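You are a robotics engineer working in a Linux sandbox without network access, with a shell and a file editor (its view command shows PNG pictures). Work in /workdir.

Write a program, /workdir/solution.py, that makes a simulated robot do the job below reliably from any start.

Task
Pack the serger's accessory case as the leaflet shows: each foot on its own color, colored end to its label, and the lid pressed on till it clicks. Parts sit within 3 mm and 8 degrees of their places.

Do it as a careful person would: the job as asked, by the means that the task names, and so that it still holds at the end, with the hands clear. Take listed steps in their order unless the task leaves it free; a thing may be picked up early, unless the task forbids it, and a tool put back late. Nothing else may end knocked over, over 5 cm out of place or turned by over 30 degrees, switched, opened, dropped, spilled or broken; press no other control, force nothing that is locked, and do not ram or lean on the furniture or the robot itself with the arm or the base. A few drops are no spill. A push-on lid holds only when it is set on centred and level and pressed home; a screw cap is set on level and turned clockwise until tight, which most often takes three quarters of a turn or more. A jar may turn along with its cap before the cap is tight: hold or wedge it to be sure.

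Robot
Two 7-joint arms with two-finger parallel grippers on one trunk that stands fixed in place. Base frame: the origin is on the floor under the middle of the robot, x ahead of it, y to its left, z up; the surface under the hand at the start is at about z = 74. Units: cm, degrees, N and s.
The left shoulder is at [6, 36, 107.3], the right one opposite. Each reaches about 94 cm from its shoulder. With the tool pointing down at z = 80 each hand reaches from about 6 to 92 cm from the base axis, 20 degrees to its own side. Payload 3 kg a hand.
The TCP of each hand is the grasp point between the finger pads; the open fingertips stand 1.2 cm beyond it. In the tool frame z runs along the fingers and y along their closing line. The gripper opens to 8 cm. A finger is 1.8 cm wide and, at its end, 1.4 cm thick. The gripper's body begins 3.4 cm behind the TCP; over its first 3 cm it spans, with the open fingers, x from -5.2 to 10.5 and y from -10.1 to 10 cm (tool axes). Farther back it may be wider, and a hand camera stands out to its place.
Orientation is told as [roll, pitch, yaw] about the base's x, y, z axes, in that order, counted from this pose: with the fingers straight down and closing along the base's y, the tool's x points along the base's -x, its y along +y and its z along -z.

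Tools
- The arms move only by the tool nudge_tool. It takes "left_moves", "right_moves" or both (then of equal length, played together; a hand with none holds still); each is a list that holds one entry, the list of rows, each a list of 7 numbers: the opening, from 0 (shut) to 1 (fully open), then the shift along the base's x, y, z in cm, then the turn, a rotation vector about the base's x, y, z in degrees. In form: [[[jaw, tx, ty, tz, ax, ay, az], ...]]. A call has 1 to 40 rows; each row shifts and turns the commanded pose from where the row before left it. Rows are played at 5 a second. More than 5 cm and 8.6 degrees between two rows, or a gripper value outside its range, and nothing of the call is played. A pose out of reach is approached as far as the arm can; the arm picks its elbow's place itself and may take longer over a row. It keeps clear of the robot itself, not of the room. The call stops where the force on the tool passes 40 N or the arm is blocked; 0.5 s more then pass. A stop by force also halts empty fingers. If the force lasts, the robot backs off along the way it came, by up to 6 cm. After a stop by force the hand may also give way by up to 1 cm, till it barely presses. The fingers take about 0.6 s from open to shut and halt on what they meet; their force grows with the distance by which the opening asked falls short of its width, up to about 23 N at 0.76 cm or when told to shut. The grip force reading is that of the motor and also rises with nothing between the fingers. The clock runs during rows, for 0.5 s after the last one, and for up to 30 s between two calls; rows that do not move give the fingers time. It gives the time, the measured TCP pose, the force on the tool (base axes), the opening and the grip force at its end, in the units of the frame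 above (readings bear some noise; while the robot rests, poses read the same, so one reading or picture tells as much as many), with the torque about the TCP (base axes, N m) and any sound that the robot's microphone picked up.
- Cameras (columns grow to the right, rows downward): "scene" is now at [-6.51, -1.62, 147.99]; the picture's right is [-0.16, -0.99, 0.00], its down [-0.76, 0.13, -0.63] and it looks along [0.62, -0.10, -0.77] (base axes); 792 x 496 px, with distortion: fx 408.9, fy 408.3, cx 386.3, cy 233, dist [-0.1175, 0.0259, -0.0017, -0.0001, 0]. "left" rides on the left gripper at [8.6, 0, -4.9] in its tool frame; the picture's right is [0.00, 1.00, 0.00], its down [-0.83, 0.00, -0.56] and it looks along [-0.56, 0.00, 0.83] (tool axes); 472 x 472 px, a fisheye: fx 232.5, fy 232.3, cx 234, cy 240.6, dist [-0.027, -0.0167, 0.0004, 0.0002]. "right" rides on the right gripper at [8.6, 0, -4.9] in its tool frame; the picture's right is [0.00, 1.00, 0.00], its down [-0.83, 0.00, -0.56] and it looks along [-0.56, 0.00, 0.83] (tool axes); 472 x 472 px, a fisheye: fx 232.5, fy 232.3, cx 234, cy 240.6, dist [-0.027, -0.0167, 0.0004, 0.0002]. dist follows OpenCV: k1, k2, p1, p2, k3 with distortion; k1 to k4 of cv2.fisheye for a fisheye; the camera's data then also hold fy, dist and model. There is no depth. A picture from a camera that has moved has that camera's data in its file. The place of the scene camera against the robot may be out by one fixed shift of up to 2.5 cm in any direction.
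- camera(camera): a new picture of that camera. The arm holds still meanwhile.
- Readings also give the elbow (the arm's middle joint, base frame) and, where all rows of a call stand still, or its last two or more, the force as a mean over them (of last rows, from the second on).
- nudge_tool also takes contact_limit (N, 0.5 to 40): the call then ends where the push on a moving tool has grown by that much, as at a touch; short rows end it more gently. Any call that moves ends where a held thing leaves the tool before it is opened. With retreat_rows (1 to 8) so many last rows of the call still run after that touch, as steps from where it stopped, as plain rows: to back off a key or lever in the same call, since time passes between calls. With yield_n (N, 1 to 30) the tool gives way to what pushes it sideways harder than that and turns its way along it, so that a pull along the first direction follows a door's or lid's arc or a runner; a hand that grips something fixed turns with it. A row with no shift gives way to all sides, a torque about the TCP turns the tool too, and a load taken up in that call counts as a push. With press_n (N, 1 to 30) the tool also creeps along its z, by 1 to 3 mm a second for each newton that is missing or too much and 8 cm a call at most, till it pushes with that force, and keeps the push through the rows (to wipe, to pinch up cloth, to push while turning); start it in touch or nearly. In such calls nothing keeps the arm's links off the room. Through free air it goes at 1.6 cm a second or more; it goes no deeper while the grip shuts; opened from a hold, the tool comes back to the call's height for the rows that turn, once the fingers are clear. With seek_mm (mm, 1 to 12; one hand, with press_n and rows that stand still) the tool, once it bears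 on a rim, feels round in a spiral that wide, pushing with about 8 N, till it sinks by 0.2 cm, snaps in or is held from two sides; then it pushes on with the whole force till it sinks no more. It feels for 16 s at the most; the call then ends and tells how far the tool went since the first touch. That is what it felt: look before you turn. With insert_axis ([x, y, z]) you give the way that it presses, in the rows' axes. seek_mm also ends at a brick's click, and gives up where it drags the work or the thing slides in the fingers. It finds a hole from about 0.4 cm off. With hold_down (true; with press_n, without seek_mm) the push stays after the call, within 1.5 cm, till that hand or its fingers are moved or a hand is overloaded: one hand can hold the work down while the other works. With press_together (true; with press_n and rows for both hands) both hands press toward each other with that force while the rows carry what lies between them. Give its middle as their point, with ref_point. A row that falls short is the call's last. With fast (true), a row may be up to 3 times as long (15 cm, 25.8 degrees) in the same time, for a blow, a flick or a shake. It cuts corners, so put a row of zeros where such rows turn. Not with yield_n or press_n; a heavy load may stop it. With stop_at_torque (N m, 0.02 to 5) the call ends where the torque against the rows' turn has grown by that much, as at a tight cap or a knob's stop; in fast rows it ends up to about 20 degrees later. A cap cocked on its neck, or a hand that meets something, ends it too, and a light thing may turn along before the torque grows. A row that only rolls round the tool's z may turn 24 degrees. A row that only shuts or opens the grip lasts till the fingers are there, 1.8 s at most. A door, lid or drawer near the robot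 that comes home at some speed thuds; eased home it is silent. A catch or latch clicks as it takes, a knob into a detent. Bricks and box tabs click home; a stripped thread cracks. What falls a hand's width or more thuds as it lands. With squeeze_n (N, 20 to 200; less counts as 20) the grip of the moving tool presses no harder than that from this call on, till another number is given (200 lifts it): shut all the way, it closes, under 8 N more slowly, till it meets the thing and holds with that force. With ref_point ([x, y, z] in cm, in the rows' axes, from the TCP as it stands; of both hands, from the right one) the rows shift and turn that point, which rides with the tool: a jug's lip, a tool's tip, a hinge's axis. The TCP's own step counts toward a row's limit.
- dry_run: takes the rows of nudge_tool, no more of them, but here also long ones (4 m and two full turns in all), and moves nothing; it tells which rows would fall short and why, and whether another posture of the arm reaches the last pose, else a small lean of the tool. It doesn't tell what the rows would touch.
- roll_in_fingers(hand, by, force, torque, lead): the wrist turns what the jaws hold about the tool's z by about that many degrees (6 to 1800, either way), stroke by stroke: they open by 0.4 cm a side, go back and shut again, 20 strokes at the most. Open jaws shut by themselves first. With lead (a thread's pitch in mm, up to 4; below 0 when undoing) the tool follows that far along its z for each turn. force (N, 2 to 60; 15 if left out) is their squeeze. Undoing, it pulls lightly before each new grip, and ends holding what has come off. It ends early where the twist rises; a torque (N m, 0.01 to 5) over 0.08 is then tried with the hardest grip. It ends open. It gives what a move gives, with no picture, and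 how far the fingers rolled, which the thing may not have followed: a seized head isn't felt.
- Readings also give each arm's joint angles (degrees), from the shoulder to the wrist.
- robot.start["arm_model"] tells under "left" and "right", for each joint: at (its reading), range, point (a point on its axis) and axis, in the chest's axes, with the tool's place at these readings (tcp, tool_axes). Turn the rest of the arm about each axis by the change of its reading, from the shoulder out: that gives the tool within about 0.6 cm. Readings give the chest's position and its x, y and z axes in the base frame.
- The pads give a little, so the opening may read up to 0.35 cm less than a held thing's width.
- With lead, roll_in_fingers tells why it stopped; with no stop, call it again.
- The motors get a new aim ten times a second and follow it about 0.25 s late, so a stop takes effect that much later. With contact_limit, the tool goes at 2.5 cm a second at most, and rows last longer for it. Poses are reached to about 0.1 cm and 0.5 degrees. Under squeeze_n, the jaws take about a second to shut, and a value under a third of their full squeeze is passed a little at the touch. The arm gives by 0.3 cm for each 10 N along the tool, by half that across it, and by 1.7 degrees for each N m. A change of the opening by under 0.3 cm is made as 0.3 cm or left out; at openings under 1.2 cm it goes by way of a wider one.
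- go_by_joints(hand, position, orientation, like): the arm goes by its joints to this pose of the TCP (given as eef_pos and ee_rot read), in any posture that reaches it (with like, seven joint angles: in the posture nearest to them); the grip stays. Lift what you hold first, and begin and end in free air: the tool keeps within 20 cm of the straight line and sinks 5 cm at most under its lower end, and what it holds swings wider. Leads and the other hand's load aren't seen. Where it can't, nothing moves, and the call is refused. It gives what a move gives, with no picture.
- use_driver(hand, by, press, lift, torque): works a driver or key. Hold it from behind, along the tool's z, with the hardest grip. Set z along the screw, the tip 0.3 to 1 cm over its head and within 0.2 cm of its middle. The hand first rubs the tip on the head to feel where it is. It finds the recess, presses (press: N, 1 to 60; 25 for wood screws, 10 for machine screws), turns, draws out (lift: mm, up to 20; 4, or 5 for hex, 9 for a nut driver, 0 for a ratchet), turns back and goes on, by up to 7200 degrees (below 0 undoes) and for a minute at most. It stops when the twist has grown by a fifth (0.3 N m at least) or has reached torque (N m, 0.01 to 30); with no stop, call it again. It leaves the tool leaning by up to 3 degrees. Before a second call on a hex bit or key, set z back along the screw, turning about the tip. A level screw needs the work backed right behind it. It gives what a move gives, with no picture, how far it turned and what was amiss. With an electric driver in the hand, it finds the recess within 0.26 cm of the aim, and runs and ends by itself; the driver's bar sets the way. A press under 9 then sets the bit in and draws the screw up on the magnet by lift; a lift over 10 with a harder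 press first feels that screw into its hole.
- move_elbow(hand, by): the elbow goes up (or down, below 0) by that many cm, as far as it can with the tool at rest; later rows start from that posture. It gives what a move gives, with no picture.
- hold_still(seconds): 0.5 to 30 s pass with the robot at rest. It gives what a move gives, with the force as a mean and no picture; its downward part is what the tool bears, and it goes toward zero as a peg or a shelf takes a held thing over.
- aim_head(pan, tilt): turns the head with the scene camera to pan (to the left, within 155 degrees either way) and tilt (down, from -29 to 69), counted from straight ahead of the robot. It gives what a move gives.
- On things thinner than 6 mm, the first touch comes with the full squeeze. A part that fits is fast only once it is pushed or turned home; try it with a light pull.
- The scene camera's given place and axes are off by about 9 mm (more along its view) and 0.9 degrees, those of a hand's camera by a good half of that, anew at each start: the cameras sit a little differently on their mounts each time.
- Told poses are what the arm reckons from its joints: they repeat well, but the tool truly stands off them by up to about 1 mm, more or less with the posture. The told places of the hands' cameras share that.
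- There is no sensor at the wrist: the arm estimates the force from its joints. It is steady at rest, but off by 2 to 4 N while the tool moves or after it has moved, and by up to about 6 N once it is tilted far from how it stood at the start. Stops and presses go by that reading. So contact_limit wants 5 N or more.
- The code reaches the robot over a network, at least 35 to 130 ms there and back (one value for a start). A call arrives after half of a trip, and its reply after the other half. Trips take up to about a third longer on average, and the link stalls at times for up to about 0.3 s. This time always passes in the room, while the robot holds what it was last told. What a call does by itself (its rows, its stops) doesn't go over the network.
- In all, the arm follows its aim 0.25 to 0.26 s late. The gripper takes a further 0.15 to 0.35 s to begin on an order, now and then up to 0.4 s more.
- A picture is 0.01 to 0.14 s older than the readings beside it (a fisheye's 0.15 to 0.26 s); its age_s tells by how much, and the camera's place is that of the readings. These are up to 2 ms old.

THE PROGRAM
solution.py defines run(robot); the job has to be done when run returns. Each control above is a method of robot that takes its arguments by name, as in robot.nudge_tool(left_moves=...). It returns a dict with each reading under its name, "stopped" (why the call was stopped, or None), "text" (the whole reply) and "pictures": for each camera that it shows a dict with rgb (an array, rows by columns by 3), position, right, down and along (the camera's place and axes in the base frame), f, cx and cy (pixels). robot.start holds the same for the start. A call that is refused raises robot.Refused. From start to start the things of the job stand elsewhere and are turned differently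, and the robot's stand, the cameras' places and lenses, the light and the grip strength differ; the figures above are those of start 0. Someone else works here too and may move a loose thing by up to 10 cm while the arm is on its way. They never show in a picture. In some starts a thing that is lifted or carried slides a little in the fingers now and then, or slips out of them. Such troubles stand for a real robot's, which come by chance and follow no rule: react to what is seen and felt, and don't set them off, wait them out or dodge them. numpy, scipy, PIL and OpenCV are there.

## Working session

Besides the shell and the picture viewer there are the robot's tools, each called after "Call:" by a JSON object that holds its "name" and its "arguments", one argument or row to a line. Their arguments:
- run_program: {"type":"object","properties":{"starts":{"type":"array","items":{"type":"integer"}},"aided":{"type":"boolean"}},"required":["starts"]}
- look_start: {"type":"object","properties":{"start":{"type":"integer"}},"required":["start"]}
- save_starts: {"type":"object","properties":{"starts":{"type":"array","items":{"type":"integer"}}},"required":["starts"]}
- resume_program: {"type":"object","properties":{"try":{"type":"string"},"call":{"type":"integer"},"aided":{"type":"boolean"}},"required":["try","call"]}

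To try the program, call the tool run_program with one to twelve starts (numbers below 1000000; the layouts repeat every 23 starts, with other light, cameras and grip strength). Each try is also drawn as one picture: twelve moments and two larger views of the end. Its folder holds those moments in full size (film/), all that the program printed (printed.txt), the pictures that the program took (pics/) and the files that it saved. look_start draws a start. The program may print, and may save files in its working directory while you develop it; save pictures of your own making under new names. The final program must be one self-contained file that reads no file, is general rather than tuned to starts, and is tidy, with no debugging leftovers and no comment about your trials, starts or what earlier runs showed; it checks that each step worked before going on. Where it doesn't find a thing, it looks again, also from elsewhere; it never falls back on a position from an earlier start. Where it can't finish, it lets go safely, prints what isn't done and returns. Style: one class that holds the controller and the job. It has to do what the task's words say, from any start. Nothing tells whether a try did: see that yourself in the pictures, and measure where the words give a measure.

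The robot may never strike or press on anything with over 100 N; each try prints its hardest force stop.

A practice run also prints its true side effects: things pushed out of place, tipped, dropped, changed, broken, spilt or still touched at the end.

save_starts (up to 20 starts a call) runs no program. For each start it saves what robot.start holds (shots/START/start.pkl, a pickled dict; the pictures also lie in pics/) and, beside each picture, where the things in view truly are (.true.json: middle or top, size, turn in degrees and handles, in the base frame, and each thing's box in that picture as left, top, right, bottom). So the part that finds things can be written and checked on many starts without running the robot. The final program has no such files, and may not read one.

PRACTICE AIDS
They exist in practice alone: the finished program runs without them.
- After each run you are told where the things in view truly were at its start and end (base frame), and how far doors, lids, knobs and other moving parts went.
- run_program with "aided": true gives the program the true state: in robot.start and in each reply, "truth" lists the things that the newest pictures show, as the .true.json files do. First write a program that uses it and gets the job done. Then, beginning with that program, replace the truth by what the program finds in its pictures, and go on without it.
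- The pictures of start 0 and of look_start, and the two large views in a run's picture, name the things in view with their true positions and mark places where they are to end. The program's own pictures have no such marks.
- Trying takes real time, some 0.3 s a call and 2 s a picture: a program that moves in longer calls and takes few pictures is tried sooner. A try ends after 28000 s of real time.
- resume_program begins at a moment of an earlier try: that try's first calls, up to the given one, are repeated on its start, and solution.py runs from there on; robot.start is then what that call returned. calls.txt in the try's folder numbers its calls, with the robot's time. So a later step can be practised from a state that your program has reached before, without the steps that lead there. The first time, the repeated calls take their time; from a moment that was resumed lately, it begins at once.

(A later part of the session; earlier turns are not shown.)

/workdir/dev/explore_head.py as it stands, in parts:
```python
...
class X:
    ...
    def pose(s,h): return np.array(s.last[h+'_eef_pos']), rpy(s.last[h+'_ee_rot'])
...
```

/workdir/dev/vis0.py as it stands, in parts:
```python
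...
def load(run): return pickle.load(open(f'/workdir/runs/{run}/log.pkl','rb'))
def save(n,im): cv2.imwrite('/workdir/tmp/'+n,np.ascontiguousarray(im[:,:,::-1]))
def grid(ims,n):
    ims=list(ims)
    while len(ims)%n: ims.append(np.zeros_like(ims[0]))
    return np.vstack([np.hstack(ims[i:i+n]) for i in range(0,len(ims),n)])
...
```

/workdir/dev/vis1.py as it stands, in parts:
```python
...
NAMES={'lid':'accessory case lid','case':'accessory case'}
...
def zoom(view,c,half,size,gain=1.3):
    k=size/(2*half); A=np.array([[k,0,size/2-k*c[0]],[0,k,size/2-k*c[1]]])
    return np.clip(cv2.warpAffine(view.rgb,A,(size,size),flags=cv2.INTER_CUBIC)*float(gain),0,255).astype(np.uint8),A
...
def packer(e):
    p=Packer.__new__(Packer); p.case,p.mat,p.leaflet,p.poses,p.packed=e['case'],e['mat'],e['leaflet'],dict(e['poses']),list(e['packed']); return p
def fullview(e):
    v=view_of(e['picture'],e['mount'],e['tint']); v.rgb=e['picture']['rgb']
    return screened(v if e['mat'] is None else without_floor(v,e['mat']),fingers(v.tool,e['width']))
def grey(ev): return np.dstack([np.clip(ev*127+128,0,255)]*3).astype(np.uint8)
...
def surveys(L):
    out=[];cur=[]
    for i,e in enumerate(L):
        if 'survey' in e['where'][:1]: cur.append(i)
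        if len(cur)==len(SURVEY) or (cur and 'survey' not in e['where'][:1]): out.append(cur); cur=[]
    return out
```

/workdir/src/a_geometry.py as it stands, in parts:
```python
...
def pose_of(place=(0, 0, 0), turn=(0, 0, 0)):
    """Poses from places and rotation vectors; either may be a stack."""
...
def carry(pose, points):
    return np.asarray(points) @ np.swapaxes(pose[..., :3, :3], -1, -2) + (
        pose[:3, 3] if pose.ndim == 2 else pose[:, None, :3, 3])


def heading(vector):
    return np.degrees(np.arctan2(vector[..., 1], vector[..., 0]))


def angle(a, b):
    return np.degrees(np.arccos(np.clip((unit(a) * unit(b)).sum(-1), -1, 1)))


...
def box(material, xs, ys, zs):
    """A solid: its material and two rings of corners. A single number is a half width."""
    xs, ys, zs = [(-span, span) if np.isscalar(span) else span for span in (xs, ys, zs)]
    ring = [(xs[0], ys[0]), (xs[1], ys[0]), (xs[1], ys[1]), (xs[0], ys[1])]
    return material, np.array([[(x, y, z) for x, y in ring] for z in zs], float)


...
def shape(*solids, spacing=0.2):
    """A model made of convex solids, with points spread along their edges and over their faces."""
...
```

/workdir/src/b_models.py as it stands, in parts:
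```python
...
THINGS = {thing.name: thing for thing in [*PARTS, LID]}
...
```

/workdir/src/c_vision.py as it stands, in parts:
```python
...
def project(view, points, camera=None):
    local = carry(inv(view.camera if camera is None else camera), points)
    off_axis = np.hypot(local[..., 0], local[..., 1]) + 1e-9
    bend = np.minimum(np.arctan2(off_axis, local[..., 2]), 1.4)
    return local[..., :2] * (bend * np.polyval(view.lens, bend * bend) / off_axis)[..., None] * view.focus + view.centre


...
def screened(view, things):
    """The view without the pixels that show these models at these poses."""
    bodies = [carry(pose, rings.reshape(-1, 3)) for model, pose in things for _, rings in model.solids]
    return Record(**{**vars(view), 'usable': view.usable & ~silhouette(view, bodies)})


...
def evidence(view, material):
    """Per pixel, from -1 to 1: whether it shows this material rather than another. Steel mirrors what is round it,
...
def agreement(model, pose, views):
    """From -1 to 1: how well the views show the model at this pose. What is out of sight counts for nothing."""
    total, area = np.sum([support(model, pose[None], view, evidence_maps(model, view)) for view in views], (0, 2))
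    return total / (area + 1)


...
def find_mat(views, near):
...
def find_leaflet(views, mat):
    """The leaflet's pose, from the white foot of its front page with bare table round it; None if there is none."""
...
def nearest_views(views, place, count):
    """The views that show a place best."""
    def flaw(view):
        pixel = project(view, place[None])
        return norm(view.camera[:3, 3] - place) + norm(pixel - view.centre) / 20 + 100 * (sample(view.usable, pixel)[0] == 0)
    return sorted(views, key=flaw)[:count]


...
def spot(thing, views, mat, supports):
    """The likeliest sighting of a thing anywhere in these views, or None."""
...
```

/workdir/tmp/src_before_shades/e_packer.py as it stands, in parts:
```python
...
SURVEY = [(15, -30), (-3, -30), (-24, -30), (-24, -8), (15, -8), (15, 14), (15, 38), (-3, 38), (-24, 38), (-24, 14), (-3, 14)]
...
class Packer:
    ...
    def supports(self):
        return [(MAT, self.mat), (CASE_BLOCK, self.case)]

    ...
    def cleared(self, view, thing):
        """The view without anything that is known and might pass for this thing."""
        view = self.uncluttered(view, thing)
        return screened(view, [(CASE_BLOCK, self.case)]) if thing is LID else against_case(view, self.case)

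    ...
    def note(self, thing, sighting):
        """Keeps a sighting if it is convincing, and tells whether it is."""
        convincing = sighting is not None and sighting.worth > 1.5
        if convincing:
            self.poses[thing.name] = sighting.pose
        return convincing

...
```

View /workdir/tmp/ev.png

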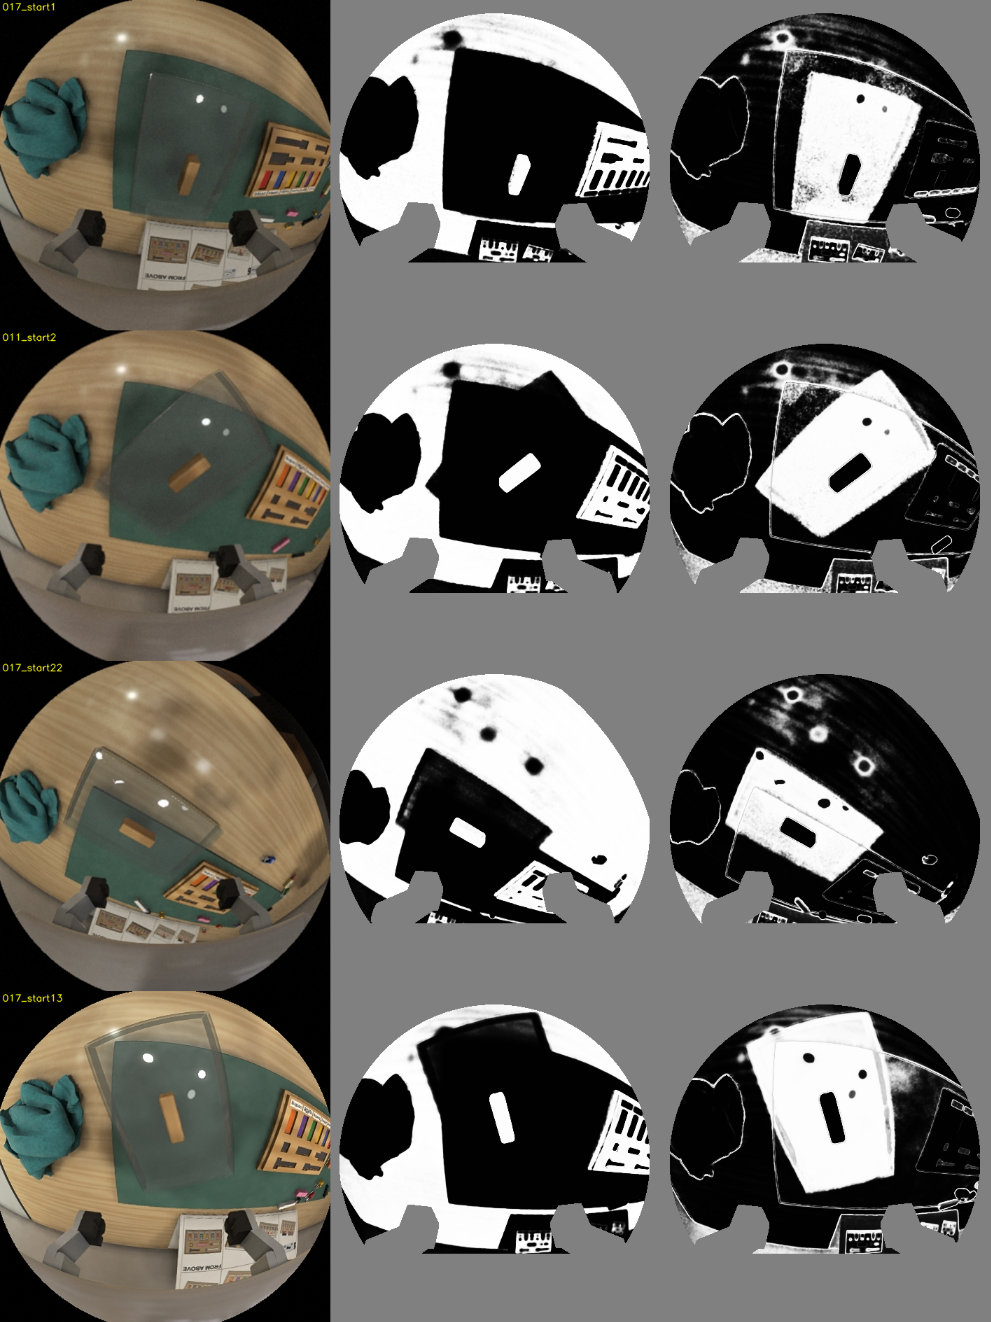

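```bash
cd /workdir && cat > dev/bench.py <<'EOF'
"""survey benchmark: python3 dev/bench.py [-a] runs..."""
exec(open('/workdir/dev/vis1.py').read())
from multiprocessing import Pool
import os
cv2.setNumThreads(1)
DATA=['017_start%d'%s for s in (1,4,7,9,10,11,13,22)]+['011_start0','011_start2']
def err(thing,pose,t):
    e=(carry(pose,(thing.model.low*(1,1,0)+thing.model.high)/2)-t['centre'])@pose_of(turn=Z*heading(pose[:3,0]))[:3,:3]
    dy=(heading(pose[:3,0])-t['yaw']-(90 if 'foot' in thing.name else 0)+180)%360-180
    if len(thing.spins)>1: dy=(dy+90)%180-90
    if thing.name=='thimble' or t['tilt']>45: dy=0
    return e,dy,angle(pose[:3,2],Z),t['tilt']
def bad(x): return abs(x[0]).max()>.3 or abs(x[1])>4 or abs(x[2]-x[3])>6
def show(x): return 'err %s dyaw %.1f tilt %.0f/%d'%(x[0].round(2),*x[1:])
def do(run):
    L=load(run); out=[]
    for s in surveys(L)[:2]:
        if len(s)<len(SURVEY): continue
        p=packer(L[s[0]]); views=[fullview(L[i]) for i in s]; t0=time.time()
        T={t['name']:t for i in s for t in L[i]['truth']}
        p.mat=find_mat(views,p.mat[:3,3]); p.leaflet=find_leaflet(views,p.mat); p.poses={}
        out.append('%s call %d mat %s leaflet %s %s'%(run,L[s[0]]['call'],p.mat[:2,3].round(1),p.leaflet is not None and carry(p.leaflet,X*9.65)[:2].round(1),T.get('accessory case leaflet',{}).get('centre')))
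        line=[]
        for th in sorted(THINGS.values(),key=lambda th:-th.model.high[0]):
            if th.name in p.packed: continue
            vs=[p.cleared(v,th) for v in views]
            g=spot(th,vs,p.mat,p.supports()); t=T.get(NAMES.get(th.name,th.name))
            if g is None: out.append('   %s NONE'%th.name); continue
            ag=agreement(th.model,g.pose,nearest_views(vs,g.pose[:3,3],2)); p.note(th,g)
            x=err(th,g.pose,t) if t else None
            h=None
            if '-a' in sys.argv and x and not bad(x):
                big=shape(box('x',th.model.high[0]+.5,th.model.high[1]+.5,(-.3,th.model.high[2]+.5)),spacing=5)
                v2=[screened(v,[(big,g.pose)]) for v in vs]; h=spot(th,v2,p.mat,p.supports())
            line.append('%s %.1f/%.2f'%(th.name[:8],g.worth,ag)+(' [%.1f/%.2f]'%(h.worth,agreement(th.model,h.pose,nearest_views(v2,h.pose[:3,3],2))) if h else ''))
            if x and bad(x): out.append('   %s w %.1f %s'%(th.name,g.worth,show(x)))
        out.append('   '+'; '.join(line)+' (%.0fs)'%(time.time()-t0))
    return '\n'.join(out)
if __name__=='__main__':
    runs=[a for a in sys.argv[1:] if a[0]!='-'] or DATA
    with Pool(2) as p:
        for r in p.imap(do,runs): print(r,flush=True)
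EOF
export OMP_NUM_THREADS=1; time python3 dev/bench.py -a
```

```text
017_start1 call 36 mat [66.  -9.1] leaflet [ 94.2 -18.7] [93.9, -18.5, 87.3]
   looper brush w 7.8 err [ 0.32 -0.01 -0.08] dyaw 0.5 tilt 0/0
   oil bottle w 2.9 err [0.07 0.19 0.43] dyaw -2.7 tilt 90/0
   elastic foot w 2.9 err [ 0.2  -0.11  0.18] dyaw -3.0 tilt 8/15
   ruffle foot w 3.5 err [0.08 0.04 0.34] dyaw -3.9 tilt 9/18
   lid 24.4/0.07 [5.5/0.00]; looper b 7.8/0.49; needle i 5.4/0.44 [-2.5/-0.94]; oil bott 2.9/-0.02; needle c 9.5/0.77; piping f 1.2/0.00 [-1.0/-0.48]; elastic  2.9/0.35; blind he 2.7/0.30; cording  3.0/0.36 [-1.4/-0.16]; ruffle f 3.5/0.38; beading  3.5/0.29; thimble 1.0/0.12 [-1.8/-0.52] (41s)
017_start1 call 107 mat [66.  -9.1] leaflet [ 94.2 -18.6] [93.9, -18.5, 87.3]
   lid w 22.0 err [-0.55 -0.26 -0.  ] dyaw 0.7 tilt 0/0
   piping foot w -1.1 err [-34.76   4.39  -1.75] dyaw 62.1 tilt 180/7
   elastic foot w 2.9 err [ 0.17 -0.05  0.23] dyaw -1.8 tilt 6/15
   ruffle foot w 3.6 err [0.09 0.05 0.36] dyaw -3.8 tilt 9/18
   lid 22.0/0.07; looper b 7.9/0.50 [-1.5/-0.55]; needle i 5.6/0.46 [-3.5/-0.84]; oil bott 8.4/0.62 [-2.8/-0.93]; needle c 9.4/0.78; piping f -1.1/-0.26; elastic  2.9/0.37; blind he 2.8/0.31; cording  2.9/0.34 [-1.2/-0.33]; ruffle f 3.6/0.39; beading  3.6/0.29; thimble 1.1/0.20 (47s)
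017_start4 call 36 mat [76.1 -9.9] leaflet [105.2 -12.4] [104.9, -12.2, 87.3]
   lid w 29.1 err [-0.3  -0.31 -0.03] dyaw 0.2 tilt 0/0
   piping foot w 1.5 err [0.03 0.02 0.16] dyaw -0.6 tilt 10/22
   lid 29.1/0.08; looper b 8.0/0.55 [-0.2/-0.68]; needle i 2.3/0.18 [-5.3/-0.74]; oil bott 4.8/0.35 [-2.4/-0.85]; needle c 9.4/0.83; piping f 1.5/0.17; elastic  3.7/0.39; blind he 3.3/0.34; cording  3.2/0.34 [-1.0/-0.27]; ruffle f 3.8/0.43; beading  2.2/0.41; thimble 1.9/0.34 [-1.2/-0.30] (50s)
017_start4 call 526 mat [76.1 -9.9] leaflet [105.2 -12.5] [104.9, -12.2, 87.3]
   needle case w 2.7 err [ 0.33 -0.25  0.43] dyaw 0.0 tilt 0/90
   lid 29.3/0.08 [9.2/0.03]; looper b 8.3/0.57 [-0.4/-0.93]; needle i 2.8/0.22; needle c 2.7/0.15 (25s)
017_start7 call 36 mat [71.3 -4. ] leaflet [98.7 -6.6] [98.2, -6.8, 87.3]
   lid w 24.1 err [0.34 0.15 0.01] dyaw 0.6 tilt 0/0
   piping foot w 2.3 err [-0.08 -0.12  0.  ] dyaw 5.8 tilt 0/0
   elastic foot w 3.1 err [ 0.13 -0.    0.02] dyaw 4.7 tilt 26/23
   beading foot w 2.9 err [ 0.14 -0.14  0.25] dyaw 0.8 tilt 7/0
   lid 24.1/0.07; looper b 7.1/0.45 [-2.2/-0.88]; needle i 3.3/0.29 [-0.7/-0.91]; oil bott 8.9/0.63 [-2.8/-0.87]; needle c 8.1/0.80; piping f 2.3/0.25; elastic  3.1/0.41; blind he 3.5/0.39; cording  3.0/0.30 [-1.5/-0.24]; ruffle f 3.4/0.44; beading  2.9/0.31; thimble 1.2/0.20 [-2.6/-0.64] (49s)
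017_start7 call 275 mat [71.3 -4. ] leaflet [99. -7.] [98.2, -6.8, 87.3]
   lid w 27.2 err [-0.33 -0.19 -0.01] dyaw -0.4 tilt 0/0
   needle case w 6.2 err [0.01 0.31 0.02] dyaw -0.0 tilt 0/0
   elastic foot NONE
   blind hem foot w -0.7 err [-1.5  -1.49  0.28] dyaw 90.8 tilt 180/8
   ruffle foot w 3.7 err [-0.21 -0.11  0.15] dyaw 0.4 tilt 6/20
   beading foot w 2.5 err [ 0.2  -0.12  0.39] dyaw 0.4 tilt 10/0
   lid 27.2/0.07; looper b 8.0/0.54 [-2.1/-0.86]; needle i 4.4/0.33 [-4.4/-0.50]; oil bott 9.0/0.61 [-2.6/-0.86]; needle c 6.2/0.74; blind he -0.7/-0.06; cording  3.1/0.30 [-1.1/-0.10]; ruffle f 3.7/0.42; beading  2.5/0.29; thimble 1.2/0.20 (40s)
017_start9 call 36 mat [66.1 -4.1] leaflet [ 95.  -11.2] [94.6, -11.0, 87.3]
   lid w 24.9 err [-0.41 -0.23  0.02] dyaw 0.7 tilt 0/0
   looper brush w 5.5 err [-0.08  0.01  0.14] dyaw 1.4 tilt 90/0
   oil bottle w 2.8 err [0.07 0.12 0.07] dyaw -4.6 tilt 0/0
   thimble w 1.4 err [-0.08 -0.23  0.3 ] dyaw 0.0 tilt 0/96
   lid 24.9/0.08; looper b 5.5/0.32; needle i 3.2/0.25 [-6.5/-0.89]; oil bott 2.8/0.36; needle c 7.1/0.77; piping f 1.6/0.20 [-1.2/-0.18]; elastic  3.7/0.38; blind he 2.6/0.32; cording  3.3/0.36 [-1.1/-0.25]; ruffle f 3.4/0.34; beading  3.6/0.43; thimble 1.4/0.24 (35s)
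017_start9 call 145 mat [66.2 -4.1] leaflet [ 94.9 -11.2] [94.6, -11.0, 87.3]
   lid w 23.9 err [-0.44 -0.23 -0.02] dyaw 0.0 tilt 0/0
   blind hem foot NONE
   ruffle foot w 2.6 err [ 0.04  0.14 -0.03] dyaw -4.8 tilt 0/0
   thimble w 1.3 err [ 0.24 -0.41  0.3 ] dyaw 0.0 tilt 0/96
   lid 23.9/0.07; looper b 6.2/0.35 [-0.3/-0.91]; needle i 2.7/0.21 [-4.0/-0.89]; oil bott 7.3/0.52 [-2.6/-0.75]; needle c 7.7/0.78; cording  3.3/0.31; ruffle f 2.6/0.26; beading  2.8/0.23; thimble 1.3/0.01 (41s)
017_start10 call 36 mat [71.2 -4.1] leaflet [99.2 -3.5] [98.7, -3.3, 87.3]
   elastic foot w 4.0 err [ 0.3   0.05 -0.01] dyaw -0.4 tilt 0/0
   lid 24.6/0.08; looper b 5.7/0.35 [-1.8/-0.39]; needle i 4.5/0.37 [-1.5/-0.23]; oil bott 8.1/0.54 [-2.3/-0.81]; needle c 9.2/0.75; piping f 1.2/0.11 [-0.9/-0.19]; elastic  4.0/0.36; blind he 1.7/0.22; cording  2.9/0.38 [-1.6/-0.20]; ruffle f 3.9/0.42; beading  2.6/0.23; thimble 1.4/0.22 [-0.7/-0.28] (46s)
017_start10 call 113 mat [71.2 -4.1] leaflet [99.2 -3.4] [98.7, -3.3, 87.3]
   elastic foot NONE
   lid 27.9/0.07 [5.6/0.04]; looper b 5.9/0.28 [-0.6/-0.93]; needle i 3.7/0.32; oil bott 5.9/0.40 [-1.6/-0.86]; needle c 8.5/0.77; blind he 2.5/0.25; cording  3.5/0.42; ruffle f 3.7/0.42; beading  2.6/0.14; thimble 1.3/0.16 (44s)
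017_start11 call 36 mat [66.2 -4.1] leaflet [94.5 -9. ] [94.2, -8.7, 87.3]
   elastic foot w 3.4 err [-0.18 -0.37  0.01] dyaw -2.1 tilt 0/0
   cording foot w 1.7 err [-0.38  0.17  0.14] dyaw -31.5 tilt 6/0
   lid 29.0/0.07 [7.3/-0.00]; looper b 7.5/0.41 [-3.9/-0.87]; needle i 3.6/0.30 [-6.3/-0.66]; oil bott 5.2/0.35 [-3.3/-0.84]; needle c 9.2/0.75; piping f 2.5/0.14 [-0.7/-0.25]; elastic  3.4/0.25; blind he 2.4/0.25; cording  1.7/0.19; ruffle f 3.4/0.32; beading  2.7/0.27; thimble 1.1/0.22 [-1.3/-0.74] (52s)
017_start11 call 122 mat [66.2 -4.1] leaflet [94.5 -8.9] [94.2, -8.7, 87.3]
   elastic foot w 0.6 err [ 23.14 -15.87  -1.75] dyaw 137.3 tilt 180/8
   cording foot w 3.4 err [-0.03  0.18  0.24] dyaw 1.8 tilt 12/0
   ruffle foot w 3.1 err [ 0.32  0.03 -0.02] dyaw -0.8 tilt 0/0
   lid 28.9/0.07 [9.5/0.00]; looper b 7.7/0.43 [-1.3/-0.44]; needle i 3.5/0.30 [-5.0/-0.58]; oil bott 3.3/-0.02 [-2.2/-0.92]; needle c 8.3/0.72; elastic  0.6/0.09; blind he 2.0/0.20; cording  3.4/0.36; ruffle f 3.1/0.29; beading  2.1/0.21; thimble 1.2/0.21 (46s)
017_start13 call 36 mat [71.3  1. ] leaflet [99.7 -2.5] [99.0, -2.4, 87.3]
   lid w 24.1 err [-0.53  0.05  0.01] dyaw -0.3 tilt 0/0
   ruffle foot w 3.3 err [0.   0.19 0.26] dyaw -1.3 tilt 24/14
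   lid 24.1/0.06; looper b 7.5/0.42 [-1.9/-0.18]; needle i 4.9/0.36 [-2.0/-0.95]; oil bott 6.8/0.56 [-3.2/-0.90]; needle c 9.6/0.81; piping f 2.3/0.22 [-1.2/-0.23]; elastic  2.3/0.25; blind he 3.4/0.36; cording  3.2/0.33; ruffle f 3.3/0.39; beading  2.5/0.27; thimble 1.2/0.25 (46s)
017_start13 call 206 mat [71.3  1. ] leaflet [99.8 -2.6] [99.0, -2.4, 87.3]
   lid w 23.5 err [-0.35  0.12  0.  ] dyaw -1.9 tilt 0/0
   cording foot w -2.3 err [ 4.79  3.42 -1.65] dyaw -98.4 tilt 90/26
   thimble w 1.3 err [-0.41  0.03  0.01] dyaw 0.0 tilt 0/0
   lid 23.5/0.07; looper b 7.6/0.43 [-1.9/-0.75]; needle i 5.6/0.43 [-1.1/-0.85]; oil bott 7.3/0.53 [-2.2/-0.80]; needle c 9.9/0.84; cording  -2.3/-0.42; ruffle f 3.0/0.34; beading  2.4/0.33; thimble 1.3/0.05 (42s)
017_start22 call 36 mat [66.1  6. ] leaflet [94.6  1.7] [94.0, 1.8, 87.3]
   needle inserter w 3.3 err [-0.14 -0.15  0.3 ] dyaw -1.7 tilt 16/9
   lid 28.6/0.08 [10.4/0.05]; looper b 6.4/0.39 [-3.2/-0.83]; needle i 3.3/0.34; oil bott 6.1/0.35 [-2.7/-0.84]; needle c 9.3/0.79; piping f 2.1/0.21 [-1.2/-0.32]; elastic  3.1/0.31; blind he 2.0/0.16; cording  3.0/0.27 [-1.7/-0.22]; ruffle f 3.8/0.46; beading  2.6/0.33; thimble 1.1/0.19 (40s)
017_start22 call 200 mat [66.2  6. ] leaflet [94.3  1.8] [94.0, 1.8, 87.3]
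   ruffle foot NONE
   lid 28.2/0.07 [10.3/0.05]; looper b 6.2/0.37 [-0.3/-0.92]; needle i 4.5/0.49 [-5.2/-0.85]; oil bott 6.7/0.44 [-2.3/-0.80]; needle c 8.7/0.77; beading  1.8/0.25; thimble 1.2/0.10 (43s)
011_start0 call 36 mat [66.2 -9. ] leaflet [ 93.9 -10.1] [93.4, -10.1, 87.3]
   lid 26.5/0.07 [5.4/0.01]; looper b 7.4/0.49 [-3.5/-0.56]; needle i 4.2/0.37 [-4.5/-0.78]; oil bott 6.8/0.50 [-0.8/-0.84]; needle c 7.1/0.69; piping f 1.7/0.12 [-0.5/-0.31]; elastic  4.1/0.45; blind he 3.7/0.43; cording  2.9/0.33 [-1.1/-0.25]; ruffle f 3.9/0.34; beading  2.8/0.33; thimble 1.5/0.31 [-2.4/-0.60] (42s)
011_start2 call 36 mat [65.9  4.9] leaflet [94.6  3.2] [94.2, 3.5, 87.3]
   looper brush w 8.0 err [ 0.16 -0.04  0.14] dyaw -1.3 tilt 14/0
   needle inserter w 6.4 err [ 0.08 -0.39  0.12] dyaw -1.8 tilt 97/27
   needle case w 2.8 err [ 0.33 -0.27  2.21] dyaw 16.0 tilt 90/0
   blind hem foot w 2.2 err [0.2  0.05 0.41] dyaw 0.5 tilt 10/0
   lid 26.5/0.08 [6.7/0.01]; looper b 8.0/0.57; needle i 6.4/0.62; oil bott 4.6/0.29 [-3.9/-0.92]; needle c 2.8/-0.14; piping f 1.9/0.14 [-0.6/-0.05]; elastic  2.4/0.20; blind he 2.2/0.19; cording  3.2/0.29 [-1.0/-0.23]; ruffle f 3.8/0.34; beading  2.9/0.26; thimble 1.1/0.16 [-2.3/-0.59] (50s)
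011_start2 call 646 mat [65.9  4.9] leaflet [94.6  3.2] [94.2, 3.5, 87.3]
   piping foot w 0.2 err [ 0.47 -2.88 -3.16] dyaw 129.5 tilt 180/0
   beading foot w 0.9 err [-0.83 -0.16 -3.07] dyaw -72.7 tilt 90/0
   lid 24.0/0.07 [4.6/0.02]; piping f 0.2/0.06; beading  0.9/-0.18 (24s)
real	7m5.610s
user	13m11.775s
sys	0m15.675s
```

```bash
cd /workdir && cat > tmp/ev2.py <<'EOF'
exec(open('/workdir/dev/bench.py').read().split("if __name__")[0])
ims=[]
for run in ('017_start1','017_start4','017_start10','017_start22','011_start2','017_start9'):
    L=load(run); s=surveys(L)[0]
    vs=[fullview(L[i]) for i in s]
    for name,mats in (('thimble',['brass']),('piping foot',['yellow','steel']),('needle inserter',['black']),('oil bottle',['cream'])):
        t=next(tr(L[i],name) for i in s if tr(L[i],name))
        v=nearest_views(vs,np.array(t['centre']),1)[0]; c=project(v,np.array([t['centre']]))[0]
        half=22 if name=='thimble' else 40
        im,A=zoom(v,c,half,170,1.2); ims.append(im)
        for m in mats: ims.append(cv2.warpAffine(grey(evidence(v,m)),A,(170,170)))
save('ev.png',grid(ims,9))
EOF
python3 tmp/ev2.py
```

```text
(no output)
```

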